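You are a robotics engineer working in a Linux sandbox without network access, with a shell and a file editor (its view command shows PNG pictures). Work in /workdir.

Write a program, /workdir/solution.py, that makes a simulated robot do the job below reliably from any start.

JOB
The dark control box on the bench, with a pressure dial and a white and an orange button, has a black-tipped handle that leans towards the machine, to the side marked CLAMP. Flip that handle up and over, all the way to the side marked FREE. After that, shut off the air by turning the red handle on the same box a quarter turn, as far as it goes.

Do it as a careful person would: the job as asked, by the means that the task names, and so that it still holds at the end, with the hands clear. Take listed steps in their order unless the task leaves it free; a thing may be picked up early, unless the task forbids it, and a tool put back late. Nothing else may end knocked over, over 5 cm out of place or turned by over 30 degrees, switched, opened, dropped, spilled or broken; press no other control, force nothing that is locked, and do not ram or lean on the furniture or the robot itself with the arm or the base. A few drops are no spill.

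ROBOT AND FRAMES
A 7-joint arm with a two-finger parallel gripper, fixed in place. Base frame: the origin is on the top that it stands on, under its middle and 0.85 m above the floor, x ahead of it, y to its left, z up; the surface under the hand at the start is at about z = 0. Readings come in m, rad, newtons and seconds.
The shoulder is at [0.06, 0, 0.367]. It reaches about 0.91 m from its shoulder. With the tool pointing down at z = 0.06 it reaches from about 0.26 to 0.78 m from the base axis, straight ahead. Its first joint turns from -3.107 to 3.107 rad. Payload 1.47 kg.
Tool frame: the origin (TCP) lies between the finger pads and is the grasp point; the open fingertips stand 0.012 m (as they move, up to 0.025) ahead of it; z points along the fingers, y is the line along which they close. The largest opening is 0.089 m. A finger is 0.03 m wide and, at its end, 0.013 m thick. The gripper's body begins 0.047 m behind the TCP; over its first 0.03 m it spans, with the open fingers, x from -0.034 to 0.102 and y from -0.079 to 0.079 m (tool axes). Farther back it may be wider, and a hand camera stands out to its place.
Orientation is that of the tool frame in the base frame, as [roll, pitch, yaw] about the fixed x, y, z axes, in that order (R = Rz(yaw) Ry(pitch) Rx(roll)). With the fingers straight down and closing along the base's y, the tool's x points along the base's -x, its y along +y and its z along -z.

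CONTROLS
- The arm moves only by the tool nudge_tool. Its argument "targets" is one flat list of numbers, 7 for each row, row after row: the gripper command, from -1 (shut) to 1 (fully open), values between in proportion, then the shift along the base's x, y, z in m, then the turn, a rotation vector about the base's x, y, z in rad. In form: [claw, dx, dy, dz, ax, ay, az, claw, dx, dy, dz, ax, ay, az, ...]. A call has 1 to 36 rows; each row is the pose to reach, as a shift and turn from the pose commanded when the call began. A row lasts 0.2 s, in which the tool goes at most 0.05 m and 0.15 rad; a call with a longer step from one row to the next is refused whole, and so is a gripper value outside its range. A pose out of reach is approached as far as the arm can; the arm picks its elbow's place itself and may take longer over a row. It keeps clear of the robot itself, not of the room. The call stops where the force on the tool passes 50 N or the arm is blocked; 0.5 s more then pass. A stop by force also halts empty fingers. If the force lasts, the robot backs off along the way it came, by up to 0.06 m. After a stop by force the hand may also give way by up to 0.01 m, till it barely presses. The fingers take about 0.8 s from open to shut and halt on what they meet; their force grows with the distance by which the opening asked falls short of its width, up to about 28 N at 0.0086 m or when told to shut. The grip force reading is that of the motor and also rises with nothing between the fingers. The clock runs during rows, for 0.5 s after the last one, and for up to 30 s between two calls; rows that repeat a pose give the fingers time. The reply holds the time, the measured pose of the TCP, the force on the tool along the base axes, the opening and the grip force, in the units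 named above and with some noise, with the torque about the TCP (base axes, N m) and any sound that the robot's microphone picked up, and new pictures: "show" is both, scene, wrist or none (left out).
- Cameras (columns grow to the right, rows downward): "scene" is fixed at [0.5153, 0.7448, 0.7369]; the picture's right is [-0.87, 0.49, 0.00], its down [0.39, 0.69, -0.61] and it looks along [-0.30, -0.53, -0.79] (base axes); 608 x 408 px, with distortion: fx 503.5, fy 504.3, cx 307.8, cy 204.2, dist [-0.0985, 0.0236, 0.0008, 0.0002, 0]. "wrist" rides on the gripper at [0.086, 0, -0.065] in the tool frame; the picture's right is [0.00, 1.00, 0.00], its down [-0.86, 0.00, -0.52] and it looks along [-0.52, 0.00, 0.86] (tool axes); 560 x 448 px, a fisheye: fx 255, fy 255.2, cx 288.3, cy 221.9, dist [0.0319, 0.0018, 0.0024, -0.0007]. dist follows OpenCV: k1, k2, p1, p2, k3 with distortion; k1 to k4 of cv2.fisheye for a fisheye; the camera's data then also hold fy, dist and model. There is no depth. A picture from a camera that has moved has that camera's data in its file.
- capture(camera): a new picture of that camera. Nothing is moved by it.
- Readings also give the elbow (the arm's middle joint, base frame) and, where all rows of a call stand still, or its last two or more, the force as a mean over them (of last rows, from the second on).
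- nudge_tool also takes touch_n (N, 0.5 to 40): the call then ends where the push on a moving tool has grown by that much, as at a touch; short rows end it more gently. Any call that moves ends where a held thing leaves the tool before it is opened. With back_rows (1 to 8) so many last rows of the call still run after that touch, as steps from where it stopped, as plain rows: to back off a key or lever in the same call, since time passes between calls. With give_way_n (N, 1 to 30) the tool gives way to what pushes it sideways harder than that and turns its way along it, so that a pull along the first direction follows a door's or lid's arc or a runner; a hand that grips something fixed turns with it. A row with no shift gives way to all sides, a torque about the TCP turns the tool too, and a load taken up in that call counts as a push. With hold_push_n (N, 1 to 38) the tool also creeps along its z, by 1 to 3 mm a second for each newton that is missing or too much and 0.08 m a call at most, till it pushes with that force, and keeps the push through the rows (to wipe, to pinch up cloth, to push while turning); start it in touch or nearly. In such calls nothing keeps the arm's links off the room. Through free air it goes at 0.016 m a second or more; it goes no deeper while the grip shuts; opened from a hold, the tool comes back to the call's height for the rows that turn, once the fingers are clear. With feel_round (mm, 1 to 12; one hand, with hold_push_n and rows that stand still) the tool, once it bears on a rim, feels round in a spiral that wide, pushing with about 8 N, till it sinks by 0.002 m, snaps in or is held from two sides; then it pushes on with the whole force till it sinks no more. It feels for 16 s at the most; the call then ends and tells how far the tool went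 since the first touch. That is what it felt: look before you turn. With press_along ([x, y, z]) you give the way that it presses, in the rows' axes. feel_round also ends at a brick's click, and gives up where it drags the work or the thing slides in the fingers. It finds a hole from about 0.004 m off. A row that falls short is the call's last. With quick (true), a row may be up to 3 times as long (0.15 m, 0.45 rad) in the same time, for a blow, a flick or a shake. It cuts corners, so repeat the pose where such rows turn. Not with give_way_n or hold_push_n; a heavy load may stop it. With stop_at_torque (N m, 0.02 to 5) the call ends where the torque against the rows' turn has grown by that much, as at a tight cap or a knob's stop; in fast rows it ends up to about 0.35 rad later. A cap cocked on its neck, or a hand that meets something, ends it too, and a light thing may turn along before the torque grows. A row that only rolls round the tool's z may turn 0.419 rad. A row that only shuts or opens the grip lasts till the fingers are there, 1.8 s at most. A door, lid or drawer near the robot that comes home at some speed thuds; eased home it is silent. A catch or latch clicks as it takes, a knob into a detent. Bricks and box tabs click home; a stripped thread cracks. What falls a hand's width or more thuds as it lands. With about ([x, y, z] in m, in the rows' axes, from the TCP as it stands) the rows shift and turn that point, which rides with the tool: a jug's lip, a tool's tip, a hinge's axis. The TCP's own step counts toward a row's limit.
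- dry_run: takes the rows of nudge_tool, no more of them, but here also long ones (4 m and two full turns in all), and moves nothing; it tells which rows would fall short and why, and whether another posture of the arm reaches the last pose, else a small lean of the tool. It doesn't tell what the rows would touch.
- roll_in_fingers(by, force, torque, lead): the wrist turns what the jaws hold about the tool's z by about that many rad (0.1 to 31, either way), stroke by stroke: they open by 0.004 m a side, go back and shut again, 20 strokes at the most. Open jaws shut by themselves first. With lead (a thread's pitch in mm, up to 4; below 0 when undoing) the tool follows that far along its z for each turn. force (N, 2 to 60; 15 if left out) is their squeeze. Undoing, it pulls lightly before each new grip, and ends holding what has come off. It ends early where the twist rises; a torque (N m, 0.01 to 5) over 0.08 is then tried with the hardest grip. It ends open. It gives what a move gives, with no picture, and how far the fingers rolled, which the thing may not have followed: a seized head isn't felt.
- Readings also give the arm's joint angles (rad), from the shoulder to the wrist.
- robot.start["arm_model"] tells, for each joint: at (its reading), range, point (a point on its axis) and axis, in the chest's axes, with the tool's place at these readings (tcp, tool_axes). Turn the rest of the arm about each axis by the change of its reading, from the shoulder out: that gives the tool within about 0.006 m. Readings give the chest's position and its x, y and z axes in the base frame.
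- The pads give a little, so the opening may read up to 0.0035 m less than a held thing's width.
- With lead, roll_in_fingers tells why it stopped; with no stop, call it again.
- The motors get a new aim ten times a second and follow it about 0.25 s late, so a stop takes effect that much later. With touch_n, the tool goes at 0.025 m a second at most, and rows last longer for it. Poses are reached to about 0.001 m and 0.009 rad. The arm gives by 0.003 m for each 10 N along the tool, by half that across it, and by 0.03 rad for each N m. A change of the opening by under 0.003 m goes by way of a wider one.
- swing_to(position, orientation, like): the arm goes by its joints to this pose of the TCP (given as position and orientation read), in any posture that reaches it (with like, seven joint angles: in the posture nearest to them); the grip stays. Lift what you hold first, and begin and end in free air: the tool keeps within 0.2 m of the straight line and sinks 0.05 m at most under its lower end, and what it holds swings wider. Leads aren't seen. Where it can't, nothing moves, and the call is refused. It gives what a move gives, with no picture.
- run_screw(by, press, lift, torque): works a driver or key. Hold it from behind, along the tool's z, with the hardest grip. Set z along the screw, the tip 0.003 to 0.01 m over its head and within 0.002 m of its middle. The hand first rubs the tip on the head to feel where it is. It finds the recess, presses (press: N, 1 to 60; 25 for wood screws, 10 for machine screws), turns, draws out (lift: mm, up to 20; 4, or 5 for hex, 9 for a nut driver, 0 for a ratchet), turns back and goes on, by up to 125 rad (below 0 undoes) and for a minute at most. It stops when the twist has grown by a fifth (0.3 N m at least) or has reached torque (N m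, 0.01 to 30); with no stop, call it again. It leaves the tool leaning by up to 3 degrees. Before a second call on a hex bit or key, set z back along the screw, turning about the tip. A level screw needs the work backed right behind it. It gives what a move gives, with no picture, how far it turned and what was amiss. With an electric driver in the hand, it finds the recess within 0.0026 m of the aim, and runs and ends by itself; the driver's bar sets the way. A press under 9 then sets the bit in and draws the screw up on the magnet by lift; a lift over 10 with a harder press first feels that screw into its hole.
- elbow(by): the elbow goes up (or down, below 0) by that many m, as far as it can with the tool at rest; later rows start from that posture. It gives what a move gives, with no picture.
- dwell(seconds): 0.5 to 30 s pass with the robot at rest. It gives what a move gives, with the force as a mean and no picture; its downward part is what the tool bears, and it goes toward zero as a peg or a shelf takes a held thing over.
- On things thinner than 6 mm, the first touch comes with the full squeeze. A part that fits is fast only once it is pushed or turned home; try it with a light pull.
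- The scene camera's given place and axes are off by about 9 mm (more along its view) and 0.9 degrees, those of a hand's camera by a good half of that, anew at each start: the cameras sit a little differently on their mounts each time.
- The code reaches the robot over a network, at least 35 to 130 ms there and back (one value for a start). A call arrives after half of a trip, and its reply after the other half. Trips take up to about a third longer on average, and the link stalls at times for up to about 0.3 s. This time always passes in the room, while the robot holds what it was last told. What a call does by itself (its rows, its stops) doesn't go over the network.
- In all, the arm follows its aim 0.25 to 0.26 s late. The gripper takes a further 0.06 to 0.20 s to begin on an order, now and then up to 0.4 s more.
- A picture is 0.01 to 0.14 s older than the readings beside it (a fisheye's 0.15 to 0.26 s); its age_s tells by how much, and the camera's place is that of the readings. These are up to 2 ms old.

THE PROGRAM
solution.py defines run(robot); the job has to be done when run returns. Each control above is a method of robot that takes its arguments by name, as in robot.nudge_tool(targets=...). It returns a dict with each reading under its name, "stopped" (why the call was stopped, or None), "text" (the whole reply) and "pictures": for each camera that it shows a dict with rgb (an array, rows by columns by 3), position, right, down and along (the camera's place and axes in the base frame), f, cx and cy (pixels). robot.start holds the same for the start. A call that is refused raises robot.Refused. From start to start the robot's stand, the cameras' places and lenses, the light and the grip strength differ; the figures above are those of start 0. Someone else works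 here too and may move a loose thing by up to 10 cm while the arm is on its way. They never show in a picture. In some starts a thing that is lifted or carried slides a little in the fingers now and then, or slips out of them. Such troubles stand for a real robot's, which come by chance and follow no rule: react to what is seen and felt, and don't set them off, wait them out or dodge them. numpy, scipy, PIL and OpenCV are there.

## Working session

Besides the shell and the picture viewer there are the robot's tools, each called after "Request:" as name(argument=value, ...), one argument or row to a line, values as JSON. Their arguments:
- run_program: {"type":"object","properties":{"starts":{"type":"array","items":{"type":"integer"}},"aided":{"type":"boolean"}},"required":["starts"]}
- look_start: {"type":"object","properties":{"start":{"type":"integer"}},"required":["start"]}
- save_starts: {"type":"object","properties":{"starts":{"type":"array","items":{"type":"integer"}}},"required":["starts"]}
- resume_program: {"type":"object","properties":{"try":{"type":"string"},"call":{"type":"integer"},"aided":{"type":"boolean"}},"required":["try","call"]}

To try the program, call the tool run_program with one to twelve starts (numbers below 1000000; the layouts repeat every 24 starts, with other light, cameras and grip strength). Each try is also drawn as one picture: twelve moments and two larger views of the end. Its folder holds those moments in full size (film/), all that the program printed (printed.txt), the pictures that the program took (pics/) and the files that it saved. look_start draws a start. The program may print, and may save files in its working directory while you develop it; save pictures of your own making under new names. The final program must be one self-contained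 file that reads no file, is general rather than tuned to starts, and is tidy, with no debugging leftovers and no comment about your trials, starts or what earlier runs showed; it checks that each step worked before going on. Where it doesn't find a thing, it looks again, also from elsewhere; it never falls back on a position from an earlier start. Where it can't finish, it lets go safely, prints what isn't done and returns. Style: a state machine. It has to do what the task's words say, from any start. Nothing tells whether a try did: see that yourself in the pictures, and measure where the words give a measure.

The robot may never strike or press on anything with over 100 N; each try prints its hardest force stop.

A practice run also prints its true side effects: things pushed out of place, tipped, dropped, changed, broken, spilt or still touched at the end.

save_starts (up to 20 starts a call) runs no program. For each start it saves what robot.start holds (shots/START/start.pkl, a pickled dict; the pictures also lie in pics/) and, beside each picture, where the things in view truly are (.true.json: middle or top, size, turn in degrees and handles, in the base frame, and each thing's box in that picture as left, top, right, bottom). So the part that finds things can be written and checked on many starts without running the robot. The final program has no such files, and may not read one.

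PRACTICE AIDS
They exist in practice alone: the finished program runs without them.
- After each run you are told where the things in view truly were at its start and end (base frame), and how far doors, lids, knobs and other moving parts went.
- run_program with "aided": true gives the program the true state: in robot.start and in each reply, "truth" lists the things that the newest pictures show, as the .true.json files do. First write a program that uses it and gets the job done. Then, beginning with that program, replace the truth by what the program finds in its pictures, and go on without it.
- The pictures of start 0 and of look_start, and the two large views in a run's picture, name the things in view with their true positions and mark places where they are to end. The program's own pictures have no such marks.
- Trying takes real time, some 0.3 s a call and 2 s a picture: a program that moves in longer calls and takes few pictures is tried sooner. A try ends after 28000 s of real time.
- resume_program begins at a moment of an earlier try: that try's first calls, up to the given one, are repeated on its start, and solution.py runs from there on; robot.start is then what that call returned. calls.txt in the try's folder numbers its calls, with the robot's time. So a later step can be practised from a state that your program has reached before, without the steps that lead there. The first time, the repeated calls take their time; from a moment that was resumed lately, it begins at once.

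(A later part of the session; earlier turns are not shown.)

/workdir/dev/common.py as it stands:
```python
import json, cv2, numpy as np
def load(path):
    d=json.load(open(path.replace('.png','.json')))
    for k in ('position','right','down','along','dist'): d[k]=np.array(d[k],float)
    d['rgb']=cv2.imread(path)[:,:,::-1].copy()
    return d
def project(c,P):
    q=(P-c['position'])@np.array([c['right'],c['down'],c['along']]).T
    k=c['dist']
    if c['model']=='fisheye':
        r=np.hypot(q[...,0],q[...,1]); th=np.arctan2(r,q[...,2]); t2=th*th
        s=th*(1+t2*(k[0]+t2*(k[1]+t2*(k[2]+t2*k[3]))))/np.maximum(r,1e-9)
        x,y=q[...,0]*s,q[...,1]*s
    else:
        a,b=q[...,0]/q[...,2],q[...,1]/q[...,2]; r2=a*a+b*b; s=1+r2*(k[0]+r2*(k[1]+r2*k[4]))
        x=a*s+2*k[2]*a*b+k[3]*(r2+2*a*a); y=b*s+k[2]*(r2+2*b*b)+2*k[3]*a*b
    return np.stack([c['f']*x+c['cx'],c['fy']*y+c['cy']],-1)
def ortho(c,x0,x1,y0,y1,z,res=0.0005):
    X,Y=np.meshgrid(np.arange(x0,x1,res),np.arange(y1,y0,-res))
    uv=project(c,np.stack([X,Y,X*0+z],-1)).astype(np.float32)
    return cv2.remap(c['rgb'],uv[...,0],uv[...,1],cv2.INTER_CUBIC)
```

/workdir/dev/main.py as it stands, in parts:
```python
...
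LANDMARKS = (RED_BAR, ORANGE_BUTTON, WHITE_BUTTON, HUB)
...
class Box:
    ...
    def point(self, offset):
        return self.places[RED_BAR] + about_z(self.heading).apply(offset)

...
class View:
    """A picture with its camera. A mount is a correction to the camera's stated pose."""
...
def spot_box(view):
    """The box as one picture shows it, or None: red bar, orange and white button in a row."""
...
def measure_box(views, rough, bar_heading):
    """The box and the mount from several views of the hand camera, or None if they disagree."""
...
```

```bash
cd /workdir && cat dev/main.py
```

```text
"""Free the clamp, then shut off the air, at the control box on the bench.

A state machine finds the box, measures it with the hand camera and then, for
the black-tipped lever and the red valve handle in turn, looks at the handle,
grips it, carries it about its upright axis until its stop is felt, lets go and
looks again to see that it has arrived.

Lengths are in metres, angles in radians. A heading is an angle about the
vertical, anticlockwise as seen from above.
"""
from collections import Counter
from dataclasses import dataclass
from enum import Enum, auto
from itertools import product

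import cv2
import numpy as np
from scipy.ndimage import gaussian_filter, map_coordinates
from scipy.optimize import least_squares
from scipy.spatial.transform import Rotation

DEG = np.pi / 180
UP = np.array([0.0, 0.0, 1.0])


# ------------------------------------------------------------------ geometry

def about_z(angle):
    return Rotation.from_rotvec(angle * UP)


def heading_of(vector):
    return np.arctan2(vector[1], vector[0])


def wrap(angle):
    return (angle + np.pi) % (2 * np.pi) - np.pi


def fingers_down(heading, lean=0.0):
    """Orientation with the tool's x at the heading and the fingers leaning that way."""
    return about_z(heading) * Rotation.from_euler("x", np.pi) * Rotation.from_euler("y", lean)


def cylinder(radius, height):
    """Points on the two rims of an upright cylinder."""
    return np.array([[radius * np.cos(a), radius * np.sin(a), z]
                     for a in np.linspace(0, 2 * np.pi, 32, endpoint=False)
                     for z in (-height / 2, height / 2)])


def block(size, chamfer):
    """Corners of a block with chamfered edges."""
    halves = np.array(size) / 2 - chamfer * (1 - np.eye(3))
    return np.vstack([halves * signs for signs in product((-1, 1), repeat=3)])


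# ----------------------------------------------------------- the control box

@dataclass(frozen=True, eq=False)
class Part:
    """A convex piece of the box, known by its outline."""
    cue: str            # the colour in which it stands out
    shape: np.ndarray   # points on its surface, from its middle
    place: tuple        # its middle in the box's frame


@dataclass(frozen=True, eq=False)
class Control:
    """A handle that turns clockwise about an upright axis, from start to goal."""
    task: str
    pivot: Part         # the part whose middle lies on the axis
    handle: Part        # the part to grip; its place is from the pivot, at heading 0
    start: float        # headings in the box's frame
    goal: float
    grip_rise: float    # of the TCP over the handle's middle
    width: float        # of the handle
    swing_limit: dict   # load that ends the swing
    stop_limit: dict    # load that marks the end stop


# The box's frame has its origin in the middle of the red handle, z up, and x
# along the box towards the lever's end.
RED_BAR = Part("red", block((0.047, 0.0115, 0.017), 0.001), (0.0, 0.0, 0.0))
ORANGE_BUTTON = Part("orange", cylinder(0.0109, 0.0015), (0.065, -0.010, -0.0215))
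WHITE_BUTTON = Part("white", cylinder(0.0144, 0.001), (0.123, -0.010, -0.0265))
HUB = Part("black", cylinder(0.0149, 0.0095), (0.222, 0.015, -0.0075))
BLACK_TIP = Part("black", Rotation.from_euler("y", 81 * DEG).apply(
    np.vstack([cylinder(0.0077, 0.026), cylinder(0.0057, 0.030)])), (0.0705, 0.0, 0.0155))
LANDMARKS = (RED_BAR, ORANGE_BUTTON, WHITE_BUTTON, HUB)
BOX_MIDDLE = np.array([0.11, 0.0, 0.0])
RED_BAR_HEIGHT = 0.076  # over the bench; a first guess, which the survey replaces

LEVER = Control("flip the black-tipped lever from CLAMP to FREE", HUB, BLACK_TIP,
                start=-60 * DEG, goal=-120 * DEG, grip_rise=0.005, width=0.016,
                swing_limit={"touch_n": 15}, stop_limit={"touch_n": 6})
# The fingertips have to stay above the brass nut under the red handle.
VALVE = Control("shut off the air with the red handle", RED_BAR, RED_BAR,
                start=0.0, goal=-90 * DEG, grip_rise=0.018, width=0.012,
                swing_limit={"stop_at_torque": 0.6}, stop_limit={"stop_at_torque": 0.35})
CONTROLS = (LEVER, VALVE)


@dataclass
class Box:
    """Where the box stands: its heading and its landmarks in the base frame."""
    heading: float
    places: dict

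    @classmethod
    def laid_out(cls, origin, heading):
        return cls(heading, {p: origin + about_z(heading).apply(p.place) for p in LANDMARKS})

    @classmethod
    def through(cls, places):
        """The box with these measured landmarks, among them the red bar."""
        farthest = max(places, key=lambda part: part.place[0])
        heading = heading_of(places[farthest] - places[RED_BAR]) - heading_of(farthest.place)
        return cls(heading, {**cls.laid_out(places[RED_BAR], heading).places, **places})

    def point(self, offset):
        return self.places[RED_BAR] + about_z(self.heading).apply(offset)

    def handle_middle(self, control, heading):
        arm = about_z(self.heading + heading).apply(control.handle.place)
        return self.places[control.pivot] + arm

    def misfit(self):
        """How far the landmarks stray from the box's layout."""
        return max(np.linalg.norm(self.places[p] - self.point(p.place)) for p in LANDMARKS)


# -------------------------------------------------------------------- vision

MIN_CONTRAST = 0.17     # of an outline that counts as seen
MAX_PIXEL_ERROR = 1.5
MAX_MISFIT = 0.004
MOUNT_SPREAD = np.array([0.006] * 3 + [0.01] * 3)   # of the hand camera's shift and turn
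PIXEL_SPREAD = 0.3
NO_MOUNT_ERROR = np.zeros(6)


class View:
    """A picture with its camera. A mount is a correction to the camera's stated pose."""

    def __init__(self, picture):
        self.position = np.array(picture["position"], float)
        self.axes = np.array([picture[k] for k in ("right", "down", "along")], float).T
        self.matrix = np.array([[picture["f"], 0, picture["cx"]],
                                [0, picture.get("fy", picture["f"]), picture["cy"]],
                                [0, 0, 1]], float)
        self.dist = np.array(picture.get("dist", np.zeros(5)), float)
        self.fisheye = picture.get("model") == "fisheye"
        self.rgb = np.asarray(picture["rgb"])
        r, g, b = np.moveaxis(self.rgb / 255.0, -1, 0)
        cues = {"red": r - np.maximum(g, b), "orange": np.minimum(r, g) - b,
                "white": np.minimum(np.minimum(r, g), b), "black": -(r + g + b) / 3}
        self.gradients = {name: [gaussian_filter(cue, 1.0, order=o) for o in ((0, 1), (1, 0))]
                          for name, cue in cues.items()}

    def project(self, points, mount=NO_MOUNT_ERROR):
        """Pixels, one row for each point of the base frame."""
        local = (np.atleast_2d(points) - self.position) @ self.axes - mount[:3]
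        local = (local @ Rotation.from_rotvec(mount[3:]).as_matrix())[:, None]
        lens = cv2.fisheye if self.fisheye else cv2
        return lens.projectPoints(local, np.zeros(3), np.zeros(3), self.matrix, self.dist)[0][:, 0]

    def at_height(self, pixel, height):
        """The point at this height that the pixel shows."""
        lens = cv2.fisheye if self.fisheye else cv2
        x, y = lens.undistortPoints(np.array([[pixel]], float), self.matrix, self.dist).ravel()
        ray = self.axes @ [x, y, 1.0]
        return self.position + ray * (height - self.position[2]) / min(ray[2], -1e-6)

    def blobs(self, hue, hue_range):
        """Middle pixels of the vivid patches of this hue (in degrees)."""
        smooth = cv2.GaussianBlur(self.rgb.astype(np.float32) / 255, (0, 0), 0.8)
        h, s, v = np.moveaxis(cv2.cvtColor(smooth, cv2.COLOR_RGB2HSV), -1, 0)
        mask = (np.abs((h - hue + 180) % 360 - 180) < hue_range) & (s > 0.35) & (v > 0.25)
        _, _, stats, middles = cv2.connectedComponentsWithStats(mask.astype(np.uint8))
        return middles[1:][stats[1:, cv2.CC_STAT_AREA] >= 10]

    def outline(self, part, middle, heading, mount):
        """Evenly spaced pixels round the part's silhouette, and their inward normals."""
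        pixels = self.project(middle + about_z(heading).apply(part.shape), mount)
        hull = cv2.convexHull(pixels.astype(np.float32))[:, 0]
        hull = np.vstack([hull, hull[:1]])
        run = np.r_[0, np.cumsum(np.linalg.norm(np.diff(hull, axis=0), axis=1))]
        steps = np.linspace(0, run[-1], 80, endpoint=False)
        rim = np.column_stack([np.interp(steps, run, hull[:, k]) for k in (0, 1)])
        along = np.roll(rim, -1, axis=0) - np.roll(rim, 1, axis=0)
        along /= np.maximum(np.linalg.norm(along, axis=1, keepdims=True), 1e-9)
        return rim, np.column_stack([-along[:, 1], along[:, 0]])

    def contrast(self, cue, rim, inward):
        """How steeply the cue rises across an outline, or each of a stack of them."""
        rise = sum(map_coordinates(gradient, [rim[..., 1], rim[..., 0]], order=1) * inward[:, k]
                   for k, gradient in enumerate(self.gradients[cue]))
        return (np.sign(rise) * np.sqrt(np.abs(rise))).mean(axis=-1)

    def locate(self, part, middle, heading, reach, mount=NO_MOUNT_ERROR):
        """The pixel of the part's middle, sought up to reach metres from there, and its contrast."""
        rim, inward = self.outline(part, middle, heading, mount)
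        span = np.ceil(reach * self.matrix[0, 0] / np.linalg.norm(middle - self.position))
        shift = np.zeros(2)
        for offsets in (np.arange(-span, span + 1), np.linspace(-1, 1, 21)):
            shifts = shift + np.array(list(product(offsets, repeat=2)))
            contrasts = self.contrast(part.cue, rim + shifts[:, None], inward)
            shift = shifts[contrasts.argmax()]
        return self.project(middle, mount)[0] + shift, contrasts.max()


def spot_box(view):
    """The box as one picture shows it, or None: red bar, orange and white button in a row."""
    def height(part):
        return RED_BAR_HEIGHT + part.place[2]

    bars = [view.at_height(p, height(RED_BAR)) for p in view.blobs(355, 16)]
    buttons = [view.at_height(p, height(ORANGE_BUTTON)) for p in view.blobs(36, 16)]
    best, best_contrast = None, MIN_CONTRAST
    for bar, button in product(bars, buttons):
        box = Box.through({RED_BAR: bar, ORANGE_BUTTON: button})
        if box.misfit() > 0.015 or np.linalg.norm(bar[:2]) > 1.0:
            continue
        pixel, contrast = view.locate(WHITE_BUTTON, box.places[WHITE_BUTTON], 0.0, 0.015)
        if contrast > best_contrast:
            white = view.at_height(pixel, height(WHITE_BUTTON))
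            best, best_contrast = Box.through({RED_BAR: bar, WHITE_BUTTON: white}), contrast
    return best


def sight_landmarks(view, box, bar_heading, reach, mount):
    """(view, part, pixel) for each landmark that the view shows near its expected place."""
    found = [(part, *view.locate(part, box.places[part], box.heading + bar_heading, reach, mount))
             for part in LANDMARKS]
    return [(view, part, pixel) for part, pixel, contrast in found if contrast > MIN_CONTRAST]


def triangulate(sightings, box):
    """Fit the landmarks and the hand camera's mount; give box, mount and agreeing sightings."""
    def unpack(x):
        return dict(zip(LANDMARKS, x[6:].reshape(-1, 3))), x[:6]

    def errors(x):
        places, mount = unpack(x)
        return np.reshape([view.project(places[part], mount)[0] - pixel
                           for view, part, pixel in sightings], (-1, 2))

    def residuals(x):
        return np.r_[errors(x).ravel() / PIXEL_SPREAD, x[:6] / MOUNT_SPREAD]

    guess = np.r_[NO_MOUNT_ERROR, np.ravel([box.places[part] for part in LANDMARKS])]
    x = least_squares(residuals, guess, loss="soft_l1", f_scale=2.0, x_scale=0.001).x
    places, mount = unpack(x)
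    agreeing = [s for s, e in zip(sightings, errors(x)) if np.hypot(*e) < MAX_PIXEL_ERROR]
    return Box.through(places), mount, agreeing


def measure_box(views, rough, bar_heading):
    """The box and the mount from several views of the hand camera, or None if they disagree."""
    sightings = [s for view in views for s in
                 sight_landmarks(view, spot_box(view) or rough, bar_heading, 0.02, NO_MOUNT_ERROR)]
    box, mount, agreeing = triangulate(sightings, rough)
    for _ in range(2):
        if box.misfit() > 0.03:
            return None
        sightings = [s for view in views
                     for s in sight_landmarks(view, box, bar_heading, 0.005, mount)]
        box, mount, agreeing = triangulate(sightings, box)
    counts = Counter(part for _, part, _ in agreeing)
    if min(counts[part] for part in LANDMARKS) < 3 or box.misfit() > MAX_MISFIT:
        return None
    return box, mount


def measure_heading(view, box, mount, control):
    """The handle's heading in the box's frame, or None if it isn't seen."""
    def contrast(heading):
        outline = view.outline(control.handle, box.handle_middle(control, heading),
                               box.heading + heading, mount)
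        return view.contrast(control.handle.cue, *outline)

    headings = np.arange(control.goal - 15 * DEG, control.start + 15 * DEG, 0.25 * DEG)
    contrasts = np.array([contrast(heading) for heading in headings])
    return headings[contrasts.argmax()] if contrasts.max() > MIN_CONTRAST else None


# -------------------------------------------------------------------- motion

OPEN, HALF_OPEN, SHUT = 1.0, 0.0, -1.0
ROW_SHIFT, ROW_TURN, MAX_ROWS = 0.04, 0.13, 36
SETTLING_ROWS = 3


class Trouble(Exception):
    """A step did not work."""


class Arm:
    """Moves the tool through poses, each a position and a rotation in the base frame."""

    def __init__(self, robot):
        self.robot = robot
        self.reply = robot.start
        self.camera_offset = self.rotation.inv().apply(
            robot.start["pictures"]["wrist"]["position"] - self.position)

    @property
    def position(self):
        return np.array(self.reply["position"])

    @property
    def rotation(self):
        return Rotation.from_euler("xyz", self.reply["orientation"])

    @property
    def heading(self):
        return heading_of(self.rotation.apply([1.0, 0.0, 0.0]))

    def follow(self, poses, claw, **limits):
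        """Go through the poses, one a row; tell whether that ended without a stop."""
        for first in range(0, len(poses), MAX_ROWS):
            position, undo = self.position, self.rotation.inv()
            rows = [[claw, *(p - position), *(r * undo).as_rotvec()]
                    for p, r in poses[first:first + MAX_ROWS]]
            self.reply = self.robot.nudge_tool(targets=np.ravel(rows).tolist(), **limits)
            if self.reply["stopped"]:
                return False
        return True

    def set_claw(self, claw):
        self.reply = self.robot.nudge_tool(targets=[claw] + [0.0] * 6)

    def move(self, position, rotation, claw, row_shift=ROW_SHIFT, **limits):
        """Go straight to the pose, through free air, and come to rest."""
        shift = position - self.position
        turn = (rotation * self.rotation.inv()).as_rotvec()
        rows = 1 + int(max(np.linalg.norm(shift) / row_shift, np.linalg.norm(turn) / ROW_TURN))
        poses = [(self.position + k * shift, Rotation.from_rotvec(k * turn) * self.rotation)
                 for k in np.arange(1, rows + 1) / rows]
        if not self.follow(poses + poses[-1:] * SETTLING_ROWS, claw, **limits):
            raise Trouble(f"a move was stopped ({self.reply['stopped']})")
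        if np.linalg.norm(position - self.position) > 0.01:
            raise Trouble("a move fell short")

    def rise_to(self, height, claw):
        if self.position[2] < height - 0.005:
            self.move(np.r_[self.position[:2], height], self.rotation, claw)

    def pose_for_camera(self, place, rotation):
        return place - rotation.apply(self.camera_offset), rotation

    def look(self, camera):
        return View(self.robot.capture(camera=camera)["pictures"][camera])


# ------------------------------------------------------------- state machine

TRAVEL_HEIGHT = 0.35    # clears what stands on the bench
LOOKOUT_RADIUS = 0.45
LOOKOUT_BEARINGS = (45 * DEG, 10 * DEG, -35 * DEG, 10 * DEG, 60 * DEG)
# The camera's place from the box's middle, and the tool's heading and lean.
# Turning and leaning the hand between the pictures reveals how its camera sits.
SURVEY_VIEWS = (((-0.04, -0.01, 0.24), 180 * DEG, 10 * DEG),
                ((0.00, -0.01, 0.22), 100 * DEG, 25 * DEG),
                ((0.00, 0.06, 0.21), 90 * DEG, -10 * DEG),
                ((0.05, 0.00, 0.22), 25 * DEG, 10 * DEG))
LAST_VIEW = ((0.0, 0.0, 0.23), 90 * DEG, 5 * DEG)
INSPECT_HEIGHT = 0.17   # of the camera over a handle
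HOVER_HEIGHT = 0.04     # of the TCP over its gripping place
CLEAR_HEIGHT = 0.10     # of the TCP over the red bar, to cross the box
WIDTH_TOLERANCE = 0.004
SLOW_ZONE, OVERTRAVEL, STALL = 5 * DEG, 7 * DEG, 0.6 * DEG
GOAL_TOLERANCE = 2.5 * DEG
MAX_PUSHES, MAX_TURNS, MAX_TROUBLES = 5, 3, 3


class State(Enum):
    FIND = auto()
    SEARCH = auto()
    SURVEY = auto()
    INSPECT = auto()
    GRIP = auto()
    SWING = auto()
    SEAT = auto()
    RELEASE = auto()
    CONFIRM = auto()
    RECOVER = auto()
    GIVE_UP = auto()
    END = auto()


class Job:
    """Each state has a method of its name, which gives the next state."""

    def __init__(self, robot):
        self.robot = robot
        self.arm = Arm(robot)
        self.views = [View(picture) for picture in robot.start["pictures"].values()]
        self.lookouts = list(LOOKOUT_BEARINGS)
        self.box = None
        self.mount = NO_MOUNT_ERROR
        self.pending = list(CONTROLS)
        self.headings = {control: control.start for control in CONTROLS}
        self.turns = Counter()
        self.troubles = 0

    def run(self):
        state = State.FIND
        while state is not State.END:
            try:
                state = getattr(self, state.name.lower())()
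            except (Trouble, self.robot.Refused) as trouble:
                print(f"{state.name}: {trouble}")
                self.troubles += 1
                state = State.RECOVER if self.troubles <= MAX_TROUBLES else State.GIVE_UP

    @property
    def control(self):
        return self.pending[0]

    def find(self):
        """Seek the box in the newest pictures."""
        self.box = next(filter(None, map(spot_box, self.views)), None)
        return State.SURVEY if self.box else State.SEARCH

    def search(self):
        """Take the arm to the next lookout and get new pictures from both cameras."""
        if not self.lookouts:
            print("The control box was not found.")
            return State.GIVE_UP
        bearing = self.lookouts.pop(0)
        self.arm.rise_to(TRAVEL_HEIGHT, OPEN)
        self.arm.move(about_z(bearing).apply([LOOKOUT_RADIUS, 0.0, TRAVEL_HEIGHT]),
                      fingers_down(bearing + 135 * DEG), OPEN)
        self.views = [self.arm.look("wrist"), self.arm.look("scene")]
        return State.FIND

    def survey(self):
        """Measure the box, and how the hand camera sits, from several sides."""
        position, rotation = self.pose_over_box(*SURVEY_VIEWS[0])
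        self.arm.rise_to(TRAVEL_HEIGHT, OPEN)
        self.arm.move(np.r_[position[:2], TRAVEL_HEIGHT], rotation, OPEN)
        views = []
        for viewpoint in SURVEY_VIEWS:
            self.arm.move(*self.pose_over_box(*viewpoint), OPEN)
            views.append(self.arm.look("wrist"))
            if len(views) == 1:
                self.box = spot_box(views[0])
                if not self.box:
                    raise Trouble("the box is not under the hand")
        measured = measure_box(views, self.box, self.headings[VALVE])
        if not measured:
            raise Trouble("the pictures of the box disagree")
        self.box, self.mount = measured
        print(f"Box measured: red handle at {self.box.places[RED_BAR].round(4)}, "
              f"lever's hub at {self.box.places[HUB].round(4)}.")
        return State.INSPECT if self.pending else State.CONFIRM

    def inspect(self):
        """See from above where the handle stands; go on only when it is at its goal."""
        control, heading = self.control, self.headings[self.control]
        over = (self.box.places[control.pivot] + self.box.handle_middle(control, heading)) / 2
        rotation = self.grip_pose(heading)[1]
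        self.arm.move(*self.arm.pose_for_camera(over + INSPECT_HEIGHT * UP, rotation), HALF_OPEN)
        if self.seen_at_goal(self.arm.look("wrist"), control):
            self.pending.pop(0)
            return State.INSPECT if self.pending else State.CONFIRM
        if self.turns[control] >= MAX_TURNS:
            print("The handle does not reach its goal without being forced.")
            return State.GIVE_UP
        return State.GRIP

    def grip(self):
        """Come down round the handle, shut the fingers and check what they hold."""
        position, rotation = self.grip_pose(self.headings[self.control])
        self.arm.move(position + HOVER_HEIGHT * UP, rotation, HALF_OPEN)
        self.arm.move(position, rotation, HALF_OPEN, row_shift=0.005, touch_n=5)
        self.arm.set_claw(SHUT)
        width = self.arm.reply["width"]
        if abs(width - self.control.width) > WIDTH_TOLERANCE:
            raise Trouble(f"the fingers shut to {width} m, which is not the handle's width")
        return State.SWING

    def swing(self):
        """Carry the handle to just short of its end stop."""
        self.turns[self.control] += 1
        if self.carry(self.control.goal + SLOW_ZONE, 3.5 * DEG, self.control.swing_limit):
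            return State.SEAT
        print(f"The swing met resistance ({self.arm.reply['stopped']}).")
        return State.RELEASE

    def seat(self):
        """Ease the handle on with light pushes until it goes no further."""
        goal = self.control.goal
        for _ in range(MAX_PUSHES):
            before = self.held_heading()
            self.carry(goal - OVERTRAVEL, 0.8 * DEG, self.control.stop_limit)
            after = self.held_heading()
            if before - after < STALL and after < goal + GOAL_TOLERANCE:
                break
        return State.RELEASE

    def release(self):
        self.headings[self.control] = self.held_heading()
        self.let_go()
        return State.INSPECT

    def confirm(self):
        """With the hand clear, see that both handles have stayed at their goals."""
        self.arm.move(*self.pose_over_box(*LAST_VIEW), OPEN)
        view = self.arm.look("wrist")
        self.pending = [c for c in CONTROLS if not self.seen_at_goal(view, c)]
        if self.pending:
            raise Trouble("a handle has not stayed at its goal")
        print("Done: the lever is at FREE and the air is shut off.")
        return State.END

    def recover(self):
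        """Get clear and begin again with new pictures from elsewhere."""
        self.let_go()
        return State.SEARCH

    def give_up(self):
        try:
            self.let_go()
        except (Trouble, self.robot.Refused) as trouble:
            print(f"The hand could not get clear: {trouble}")
        print("Not done: " + ("; ".join(c.task for c in self.pending) or "the last check") + ".")
        return State.END

    def pose_over_box(self, offset, heading, lean):
        return self.arm.pose_for_camera(self.box.point(BOX_MIDDLE + offset),
                                        fingers_down(self.box.heading + heading, lean))

    def grip_pose(self, heading):
        """The tool's pose on the present handle when that stands at the heading."""
        middle = self.box.handle_middle(self.control, heading)
        return (middle + self.control.grip_rise * UP,
                fingers_down(self.box.heading + heading + np.pi))

    def held_heading(self):
        return wrap(self.arm.heading - self.box.heading - np.pi)

    def carry(self, heading, step, limit):
        """Turn the held handle clockwise to the heading; tell whether the load stayed low."""
        angle = max(self.held_heading() - heading, 0.0)
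        pivot = self.box.places[self.control.pivot]
        turns = [about_z(-a) for a in np.linspace(0, angle, int(np.ceil(angle / step)) + 1)[1:]]
        poses = [(pivot + turn.apply(self.arm.position - pivot), turn * self.arm.rotation)
                 for turn in turns]
        return self.arm.follow(poses, SHUT, **limit)

    def seen_at_goal(self, view, control):
        heading = measure_heading(view, self.box, self.mount, control)
        if heading is None:
            raise Trouble("the handle is not to be seen")
        self.headings[control] = heading
        print(f"Still to turn to {control.task}: {(heading - control.goal) / DEG:.1f} degrees.")
        return abs(heading - control.goal) < GOAL_TOLERANCE

    def let_go(self):
        """Open the fingers where they are and lift them straight off."""
        self.arm.set_claw(HALF_OPEN)
        clear = self.box.places[RED_BAR][2] + CLEAR_HEIGHT if self.box else TRAVEL_HEIGHT
        self.arm.rise_to(clear, HALF_OPEN)


def run(robot):
    Job(robot).run()
```

```bash
cd /workdir && cat dev/hook.py; cat dev/summ.sh; ls runs; cat dev/test_fit.py
```

```text
class _Spy:
    def __init__(s, r):
        s.r=r; s.start=r.start; s.Refused=r.Refused; s.log=open('log.txt','w'); s.n=0
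    def __getattr__(s, name):
        def f(**k):
            l=getattr(s.r,name)(**k); s.n+=1
            if name=='nudge_tool':
                t=np.reshape(k['targets'],(-1,7))
                print(s.n,l['time'],len(t),'first',np.round(t[0,1:4]*1000,1).tolist(),np.round(t[0,4:]/DEG,1).tolist(),{a:b for a,b in k.items() if a!='targets'},l['position'],np.round(np.array(l['orientation'])/DEG,1).tolist(),'F',l['ft_force'],l.get('mean force'),'T',l['torque'],l['width'],(l['stopped'] or '')[:32],l.get('heard',''),'J',l['joint angles'],file=s.log,flush=True)
            return l
        return f


def run(robot):
    Job(_Spy(robot)).run()
for d in "$@"; do echo "== $d"; sed 's/ J .*//' $d/log.txt | grep -E "touch_n|stop_at" | sed -E 's/first \[[^]]*\] \[[^]]*\]//; s/stopped in//'; done
003_start0
004_start1
004_start24
005_start18
005_start33
005_start6
006_start6
007_start11
007_start16
007_start25
007_start6
import sys,glob,time; sys.path.insert(0,'dev')
import numpy as np, main as S
from common import load
np.set_printoptions(precision=1,suppress=True,linewidth=200)
for d in sorted(glob.glob(sys.argv[1])):
    fs=sorted(glob.glob(d+'/pics/*_wrist.png'))[1:5]
    V=[S.View(load(f)) for f in fs]; t=time.time()
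    rough=S.spot_box(V[0]); box,m=S.measure_box(V,rough,0.0); t=time.time()-t
    v=box.places[S.RED_BAR]; x=0.215+round((v[0]-0.215)/0.05)*0.05
    e=[];c=[]
    for view in V:
        for p in S.LANDMARKS:
            px,k=view.locate(p,box.places[p],box.heading,0.005,m); e.append(np.hypot(*(px-view.project(box.places[p],m)[0]))); c.append(k)
    print(d[5:],(v-[x,0.475,0.076])*1000,(box.places[S.HUB]-[x+0.222,0.49,0.068])*1000,f'h={box.heading/S.DEG:.2f} misfit={box.misfit()*1000:.1f} err={np.mean(e):.2f}/{max(e):.2f} minc={min(c):.2f} t={t:.1f}',m*1000)
```

```bash
cd /workdir && ls runs/007_start11 runs/007_start11/pics runs/007_start11/film; cat runs/007_start11/printed.txt; bash dev/summ.sh runs/007_start11; cut -c1-230 runs/007_start11/log.txt
```

```text
runs/007_start11:
calls.txt
film
film.png
log.txt
pics
printed.txt
solution.py

runs/007_start11/film:
00_0s.png
01_5s.png
02_11s.png
03_16s.png
04_21s.png
05_28s.png
06_39s.png
07_49s.png
08_55s.png
09_61s.png
10_67s.png
11_71s.png

runs/007_start11/pics:
000_scene.json
000_scene.png
000_wrist.json
000_wrist.png
005_wrist.json
005_wrist.png
008_wrist.json
008_wrist.png
010_wrist.json
010_wrist.png
013_wrist.json
013_wrist.png
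016_wrist.json
016_wrist.png
032_wrist.json
032_wrist.png
035_wrist.json
035_wrist.png
048_wrist.json
048_wrist.png
050_wrist.json
050_wrist.png
Box measured: red handle at [0.2637 0.4749 0.0752], lever's hub at [0.488  0.4902 0.0671].
Still to turn to flip the black-tipped lever from CLAMP to FREE: 59.0 degrees.
Still to turn to flip the black-tipped lever from CLAMP to FREE: -0.7 degrees.
Still to turn to shut off the air with the red handle: 90.0 degrees.
Still to turn to shut off the air with the red handle: -0.5 degrees.
Still to turn to flip the black-tipped lever from CLAMP to FREE: -0.2 degrees.
Still to turn to shut off the air with the red handle: 0.2 degrees.
Done: the lever is at FREE and the air is shut off.
== runs/007_start11
14 26.3 12  {'touch_n': 5} [0.5213, 0.4277, 0.0864] [-179.9, 0.2, 119.1] F [-0.8, 0.2, -0.9] [0.21, 0.05, 0.1] T [0.02, 0.01, -0.01] 0.044  
16 31.4 16  {'touch_n': 15} [0.4572, 0.4262, 0.0867] [179.9, -0.3, 64.8] F [-1.1, -1.2, 0.3] None T [0.14, -0.06, -0.09] 0.0157  
17 33.2 15  {'touch_n': 6} [0.4531, 0.4285, 0.0867] [180.0, -0.2, 61.1] F [-1.3, -2.9, 0.9] None T [0.35, -0.2, -0.02] 0.0157  row 6: the force on t click
18 34.2 11  {'touch_n': 6} [0.4523, 0.4289, 0.0865] [-179.9, 0.0, 60.3] F [-2.2, -1.9, -0.2] None T [0.37, -0.21, 0.1] 0.0157  row 3: the force on t 
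19 35.9 10  {'touch_n': 6} [0.4521, 0.4294, 0.0864] [180.0, 0.2, 59.1] F [0.0, -1.0, -0.7] None T [0.06, 0.1, 0.46] 0.016  row 6: the force on t 
20 37.6 8  {'touch_n': 6} [0.4523, 0.4297, 0.0864] [-179.6, 0.2, 58.4] F [1.8, 0.1, 0.1] None T [0.33, 0.08, 0.8] 0.0164  row 5: the force on t 
21 39.3 7  {'touch_n': 6} [0.4526, 0.4301, 0.0864] [-179.4, 0.2, 57.3] F [1.6, -1.1, 0.2] None T [0.29, 0.07, 0.77] 0.0167  row 6: the force on t 
29 53.7 11  {'touch_n': 5} [0.2624, 0.4781, 0.0954] [-180.0, -0.1, -179.9] F [-0.1, 0.9, 1.5] [0.29, -0.1, 0.18] T [0.01, 0.0, 0.02] 0.044  
31 60.6 25  {'stop_at_torque': 0.6} [0.2649, 0.4779, 0.0948] [-179.9, 0.1, 95.3] F [-0.5, -3.7, 2.5] None T [0.0, 0.19, 0.14] 0.012  
32 62.9 16  {'stop_at_torque': 0.35} [0.2651, 0.4779, 0.0948] [179.9, 0.0, 89.9] F [1.1, 0.0, 0.3] None T [0.15, -0.16, 0.12] 0.012  row 10: the torque gr 
33 64.0 9  {'stop_at_torque': 0.35} [0.2651, 0.4779, 0.0948] [180.0, 0.1, 90.0] F [-0.3, -0.3, -0.2] None T [0.51, 0.03, 0.14] 0.012  row 3: the torque gre 
1 1.9 6 first [0.0, 0.0, 30.5] [0.0, 0.0, 0.0] {} [-0.0019, 0.3762, 0.3511] [180.0, 0.0, -180.0] F [0.6, 0.0, -0.4] [-0.14, 0.11, 0.18] T [0.01, 0.01, 0.01] 0.0887   J [1.616, -0.314, 0.106, 2.29, 0.035, 1.166, -1.438]
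2 5.3 14 first [36.3, 6.9, -0.1] [0.0, 0.9, -0.1] {} [0.3979, 0.4497, 0.3475] [-179.9, -9.8, 179.4] F [0.6, 0.0, -0.3] [0.44, 0.05, 0.18] T [0.0, 0.0, 0.0] 0.0887   J [1.161, 0.422, -0.374, 1.438, 0.278, 1.433, -2.379]
3 7.0 6 first [-0.3, 0.6, -36.6] [0.0, 0.1, -0.1] {} [0.3957, 0.4554, 0.2407] [-179.9, -10.2, 178.9] F [-1.1, -0.1, 0.5] [0.1, 0.31, -0.41] T [-0.05, -0.02, 0.02] 0.0887   J [1.173, 0.513, -0.358, 1.614, 0.333, 1.182, -2.424]
5 10.6 14 first [-1.2, -3.2, -3.6] [1.0, 1.1, -7.1] {} [0.3833, 0.4196, 0.1997] [179.7, -25.2, 100.4] F [0.5, 0.6, 0.2] [0.26, -0.13, 0.26] T [-0.03, 0.01, -0.01] 0.0887   J [1.234, 0.281, -0.41, 2.185, 0.887, 0.592, -1.621]
7 12.9 8 first [-1.9, 5.0, 7.6] [-7.0, -0.6, -1.9] {} [0.3738, 0.4455, 0.238] [-179.8, 10.3, 90.1] F [0.0, 0.2, 0.4] [-0.11, -0.13, 0.42] T [-0.02, 0.0, 0.0] 0.0887   J [1.511, 0.534, -0.632, 1.672, 0.216, 1.183, -0.744]
9 16.2 13 first [-1.7, 0.4, -2.0] [1.8, -1.2, -6.4] {} [0.3587, 0.4492, 0.2175] [179.9, -10.1, 25.5] F [-0.1, 0.1, 0.0] [-0.15, 0.21, 0.11] T [0.02, 0.01, -0.01] 0.0887   J [1.833, 0.41, -0.866, 2.066, 0.337, 0.677, 0.337]
11 21.4 16 first [14.6, -5.0, -2.8] [-0.8, 0.3, 7.3] {} [0.5476, 0.385, 0.181] [179.9, -0.2, 120.1] F [-0.1, -0.2, 0.3] [0.32, 0.38, -0.19] T [-0.01, 0.0, 0.01] 0.044   J [0.983, 0.705, -0.408, 1.525, 0.319, 0.974, -1.616]
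13 23.3 5 first [-12.7, 21.8, -26.7] [-0.1, -0.0, -0.5] {} [0.5237, 0.4279, 0.1284] [-179.9, 0.2, 119.1] F [0.2, 0.8, -0.4] [0.33, 0.37, -0.23] T [0.01, -0.01, -0.03] 0.044   J [1.042, 0.829, -0.391, 1.478, 0.36, 0.909, -1.538]
14 26.3 12 first [-0.2, 0.1, -4.5] [0.0, 0.0, -0.0] {'touch_n': 5} [0.5213, 0.4277, 0.0864] [-179.9, 0.2, 119.1] F [-0.8, 0.2, -0.9] [0.21, 0.05, 0.1] T [0.02, 0.01, -0.01] 0.044   J [1.023, 0.897, -0.358, 1.482, 0.374, 0.833, -1.
15 27.6 1 first [0.0, 0.0, 0.0] [0.0, 0.0, 0.0] {} [0.5209, 0.4282, 0.0864] [180.0, -0.2, 118.8] F [1.1, 1.6, -0.8] [0.28, 0.95, 0.14] T [0.07, -0.28, 0.02] 0.0157   J [1.021, 0.894, -0.353, 1.487, 0.38, 0.827, -1.543]
16 31.4 16 first [-3.7, -1.8, 0.0] [0.0, 0.0, -3.4] {'touch_n': 15} [0.4572, 0.4262, 0.0867] [179.9, -0.3, 64.8] F [-1.1, -1.2, 0.3] None T [0.14, -0.06, -0.09] 0.0157   J [1.285, 0.81, -0.532, 1.73, 0.565, 0.754, -0.665]
17 33.2 15 first [-0.9, 0.4, 0.0] [-0.0, 0.0, -0.8] {'touch_n': 6} [0.4531, 0.4285, 0.0867] [180.0, -0.2, 61.1] F [-1.3, -2.9, 0.9] None T [0.35, -0.2, -0.02] 0.0157 stopped in row 6: the force on t click J [1.316, 0.819, -0.562, 
18 34.2 11 first [-0.8, 0.5, 0.0] [-0.0, 0.0, -0.7] {'touch_n': 6} [0.4523, 0.4289, 0.0865] [-179.9, 0.0, 60.3] F [-2.2, -1.9, -0.2] None T [0.37, -0.21, 0.1] 0.0157 stopped in row 3: the force on t  J [1.316, 0.82, -0.562, 1.726,
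19 35.9 10 first [-0.8, 0.5, 0.0] [0.0, -0.0, -0.7] {'touch_n': 6} [0.4521, 0.4294, 0.0864] [180.0, 0.2, 59.1] F [0.0, -1.0, -0.7] None T [0.06, 0.1, 0.46] 0.016 stopped in row 6: the force on t  J [1.318, 0.824, -0.564, 1.723, 0.
20 37.6 8 first [-0.8, 0.5, 0.0] [0.0, 0.0, -0.8] {'touch_n': 6} [0.4523, 0.4297, 0.0864] [-179.6, 0.2, 58.4] F [1.8, 0.1, 0.1] None T [0.33, 0.08, 0.8] 0.0164 stopped in row 5: the force on t  J [1.311, 0.824, -0.559, 1.719, 0.59
21 39.3 7 first [-0.8, 0.5, 0.0] [0.0, 0.0, -0.8] {'touch_n': 6} [0.4526, 0.4301, 0.0864] [-179.4, 0.2, 57.3] F [1.6, -1.1, 0.2] None T [0.29, 0.07, 0.77] 0.0167 stopped in row 6: the force on t  J [1.307, 0.824, -0.557, 1.716, 0.
22 40.6 1 first [0.0, 0.0, 0.0] [0.0, 0.0, 0.0] {} [0.4526, 0.43, 0.0863] [-179.4, 0.2, 56.3] F [0.5, -0.1, 0.1] [0.45, -0.25, -0.08] T [0.01, -0.03, -0.02] 0.044   J [1.311, 0.824, -0.56, 1.717, 0.6, 0.782, -0.527]
23 42.4 6 first [0.0, 0.0, 29.6] [0.0, 0.0, 0.0] {} [0.4525, 0.4299, 0.1746] [-179.4, 0.2, 56.3] F [0.2, 0.0, 0.1] [-0.11, 0.06, -0.25] T [-0.01, 0.03, -0.05] 0.044   J [1.354, 0.656, -0.63, 1.717, 0.478, 0.93, -0.456]
24 43.9 5 first [-15.2, -21.0, 3.0] [-0.1, -0.3, 0.5] {} [0.4213, 0.3899, 0.1807] [179.8, 0.0, 57.2] F [-0.4, -0.2, 0.8] [-0.14, -0.06, 0.23] T [0.0, 0.02, 0.02] 0.044   J [1.477, 0.503, -0.712, 1.958, 0.433, 0.836, -0.468]
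26 48.8 20 first [-4.2, 5.0, 0.0] [-0.0, 0.0, 7.2] {} [0.3514, 0.4729, 0.1812] [179.9, 0.1, 180.0] F [-0.8, -1.1, 0.0] [-0.12, 0.03, -0.08] T [0.05, 0.03, 0.01] 0.044   J [1.267, 0.475, -0.276, 1.868, 0.169, 0.82, -2.238]
28 50.9 6 first [-29.2, 0.7, -16.0] [-0.0, 0.0, 0.0] {} [0.2642, 0.472, 0.133] [-180.0, -0.1, -179.9] F [0.7, 0.3, 0.5] [0.02, -0.1, -0.12] T [-0.02, -0.03, 0.0] 0.044   J [1.401, 0.456, -0.244, 2.061, 0.18, 0.646, -2.108]
29 53.7 11 first [-0.1, 0.4, -5.0] [-0.0, -0.0, -0.0] {'touch_n': 5} [0.2624, 0.4781, 0.0954] [-180.0, -0.1, -179.9] F [-0.1, 0.9, 1.5] [0.29, -0.1, 0.18] T [0.01, 0.0, 0.02] 0.044   J [1.375, 0.552, -0.206, 2.037, 0.202, 0.572, -
30 55.0 1 first [0.0, 0.0, 0.0] [0.0, 0.0, 0.0] {} [0.2626, 0.4751, 0.0948] [-179.6, -0.2, 180.0] F [-2.3, -5.7, 1.9] [-0.51, -3.42, 1.18] T [-0.04, -0.02, -0.01] 0.012   J [1.377, 0.55, -0.208, 2.042, 0.201, 0.576, -2.114]
31 60.6 25 first [0.0, 0.1, 0.0] [0.0, 0.0, -3.4] {'stop_at_torque': 0.6} [0.2649, 0.4779, 0.0948] [-179.9, 0.1, 95.3] F [-0.5, -3.7, 2.5] None T [0.0, 0.19, 0.14] 0.012   J [1.641, 0.613, -0.482, 2.018, 0.476, 0.625, -0.826]
32 62.9 16 first [0.0, -0.0, 0.0] [0.0, 0.0, -0.8] {'stop_at_torque': 0.35} [0.2651, 0.4779, 0.0948] [179.9, 0.0, 89.9] F [1.1, 0.0, 0.3] None T [0.15, -0.16, 0.12] 0.012 stopped in row 10: the torque gr  J [1.676, 0.625, -0.52, 2
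33 64.0 9 first [0.0, -0.0, 0.0] [-0.0, -0.0, -0.8] {'stop_at_torque': 0.35} [0.2651, 0.4779, 0.0948] [180.0, 0.1, 90.0] F [-0.3, -0.3, -0.2] None T [0.51, 0.03, 0.14] 0.012 stopped in row 3: the torque gre  J [1.674, 0.623, -0.51
34 65.1 1 first [0.0, 0.0, 0.0] [0.0, 0.0, 0.0] {} [0.2651, 0.4779, 0.0947] [180.0, 0.1, 90.0] F [-0.6, 0.5, -0.2] [0.08, 0.06, -0.1] T [0.0, -0.01, 0.0] 0.0445   J [1.674, 0.625, -0.517, 2.014, 0.51, 0.632, -0.754]
35 66.9 6 first [0.0, 0.0, 26.8] [0.0, 0.0, 0.0] {} [0.2643, 0.4797, 0.1739] [180.0, 0.1, 90.0] F [0.0, 0.3, 0.8] [-0.29, -0.1, 0.39] T [0.03, -0.05, 0.01] 0.0445   J [1.735, 0.452, -0.604, 2.009, 0.358, 0.785, -0.649]
36 68.7 6 first [-0.3, -30.4, 2.3] [0.0, 0.0, -0.0] {} [0.2637, 0.3892, 0.1788] [180.0, 0.1, 89.9] F [-0.3, -0.1, 0.8] [-0.16, -0.12, 0.06] T [-0.01, 0.02, -0.03] 0.0445   J [1.817, 0.19, -0.726, 2.34, 0.202, 0.67, -0.63]
38 71.1 7 first [27.5, 1.3, 13.7] [1.3, 0.0, 0.0] {} [0.3746, 0.3886, 0.2361] [-179.9, -5.3, 89.9] F [-0.4, -0.4, -0.1] [-0.06, 0.04, 0.12] T [0.02, 0.01, -0.02] 0.0886   J [1.634, 0.234, -0.792, 2.126, 0.319, 0.805, -0.927]
```

View /workdir/start0/pics/000_wrist.png

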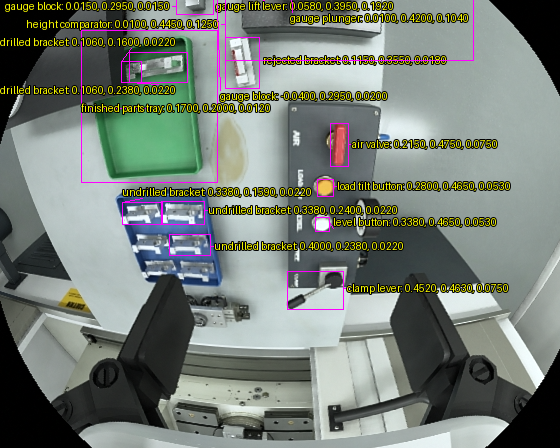

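```bash
cd /workdir && head -c 1800 runs/007_start11/calls.txt; echo; python3 - <<'E'
import pickle
s=pickle.load(open('shots/11/start.pkl','rb'))
print({k:v for k,v in s.items() if k not in('pictures','text','arm_model')})
print(s['text'])
E
```

```text
1 1.9 s nudge_tool
2 5.3 s nudge_tool
3 7.0 s nudge_tool
4 7.1 s capture
5 10.6 s nudge_tool
6 10.6 s capture
7 12.9 s nudge_tool
8 13.0 s capture
9 16.2 s nudge_tool
10 16.2 s capture
11 21.4 s nudge_tool
12 21.4 s capture
13 23.3 s nudge_tool
14 26.3 s nudge_tool
15 27.6 s nudge_tool
16 31.4 s nudge_tool
17 33.2 s nudge_tool
18 34.2 s nudge_tool
19 35.9 s nudge_tool
20 37.6 s nudge_tool
21 39.3 s nudge_tool
22 40.6 s nudge_tool
23 42.4 s nudge_tool
24 43.9 s nudge_tool
25 44.0 s capture
26 48.8 s nudge_tool
27 48.8 s capture
28 50.9 s nudge_tool
29 53.7 s nudge_tool
30 55.0 s nudge_tool
31 60.6 s nudge_tool
32 62.9 s nudge_tool
33 64.0 s nudge_tool
34 65.1 s nudge_tool
35 66.9 s nudge_tool
36 68.7 s nudge_tool
37 68.7 s capture
38 71.1 s nudge_tool
39 71.1 s capture

{'stopped': None, 'time': 0.0, 'position': [-0.001, 0.377, 0.2586], 'orientation': [3.141, 0.0, -3.142], 'ft_force': [-0.2, -0.6, -0.1], 'torque': [0.01, -0.01, -0.03], 'width': 0.0887, 'finger_force': 0.0, 'joint angles': [1.63, -0.202, 0.098, 2.464, 0.026, 0.878, -1.431], 'elbow': [0.0567, -0.0069, 0.6637], 'chest position': [-0.0001, -0.0, 0.367], 'chest axes': [[1.0, -0.0002, 0.0], [0.0002, 1.0, 0.0], [0.0, 0.0, 1.0]]}
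time: 0.0
position: [-0.001, 0.377, 0.2586]
orientation: [3.141, 0.0, -3.142]
ft_force: [-0.2, -0.6, -0.1]
torque: [0.01, -0.01, -0.03]
width: 0.0887
finger_force: 0.0
joint angles: [1.63, -0.202, 0.098, 2.464, 0.026, 0.878, -1.431]
elbow: [0.0567, -0.0069, 0.6637]
chest position: [-0.0001, -0.0, 0.367]
chest axes: [[1.0, -0.0002, 0.0], [0.0002, 1.0, 0.0], [0.0, 0.0, 1.0]]
```

```bash
cd /workdir && cat > dev/test_res.py <<'E'
import sys,glob; sys.path.insert(0,'dev')
import numpy as np, main as S
from common import load
np.set_printoptions(precision=1,suppress=True,linewidth=200)
S.MAX_MISFIT=0.02
R=[]
for d in sorted(glob.glob(sys.argv[1])):
    fs=sorted(glob.glob(d+'/pics/*_wrist.png'))[1:5]
    V=[S.View(load(f)) for f in fs]
    box,m=S.measure_box(V,S.spot_box(V[0]),0.0)
    r=np.array([box.places[p]-box.point(p.place) for p in S.LANDMARKS[1:]])*1000
    R.append(r); print(d[5:],r.ravel())
print(np.mean(R,0)); print(np.std(R,0))
E
python3 dev/test_res.py 'runs/00[5-7]*'
```

```text
005_start18 [ 0.2 -0.3 -1.7  0.5 -0.2 -3.9  2.2  0.1 -1.5]
005_start33 [ 0.3 -0.1 -0.5  0.6 -0.  -0.9  1.7  0.1 -0.9]
005_start6 [-0.1 -0.   0.  -0.2 -0.1 -2.4  0.5  0.  -0.5]
006_start6 [ 0.2 -0.1  0.2 -0.1 -0.  -2.2  0.5  0.  -0.3]
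007_start11 [ 0.6 -0.1 -0.1  0.5  0.  -2.   2.3  0.2 -0.5]
007_start16 [-0.1 -0.2 -0.4 -0.4 -0.1 -2.6  0.3  0.  -0.7]
007_start25 [-0.5 -0.1 -0.9 -0.7 -0.1 -2.4 -0.5 -0.  -0.6]
007_start6 [ 0.4 -0.1  0.2  0.4 -0.  -2.4  1.5  0.1 -0.5]
[[ 0.1 -0.1 -0.4]
 [ 0.1 -0.1 -2.4]
 [ 1.1  0.1 -0.7]]
[[0.3 0.1 0.6]
 [0.5 0.1 0.8]
 [0.9 0.1 0.4]]
```

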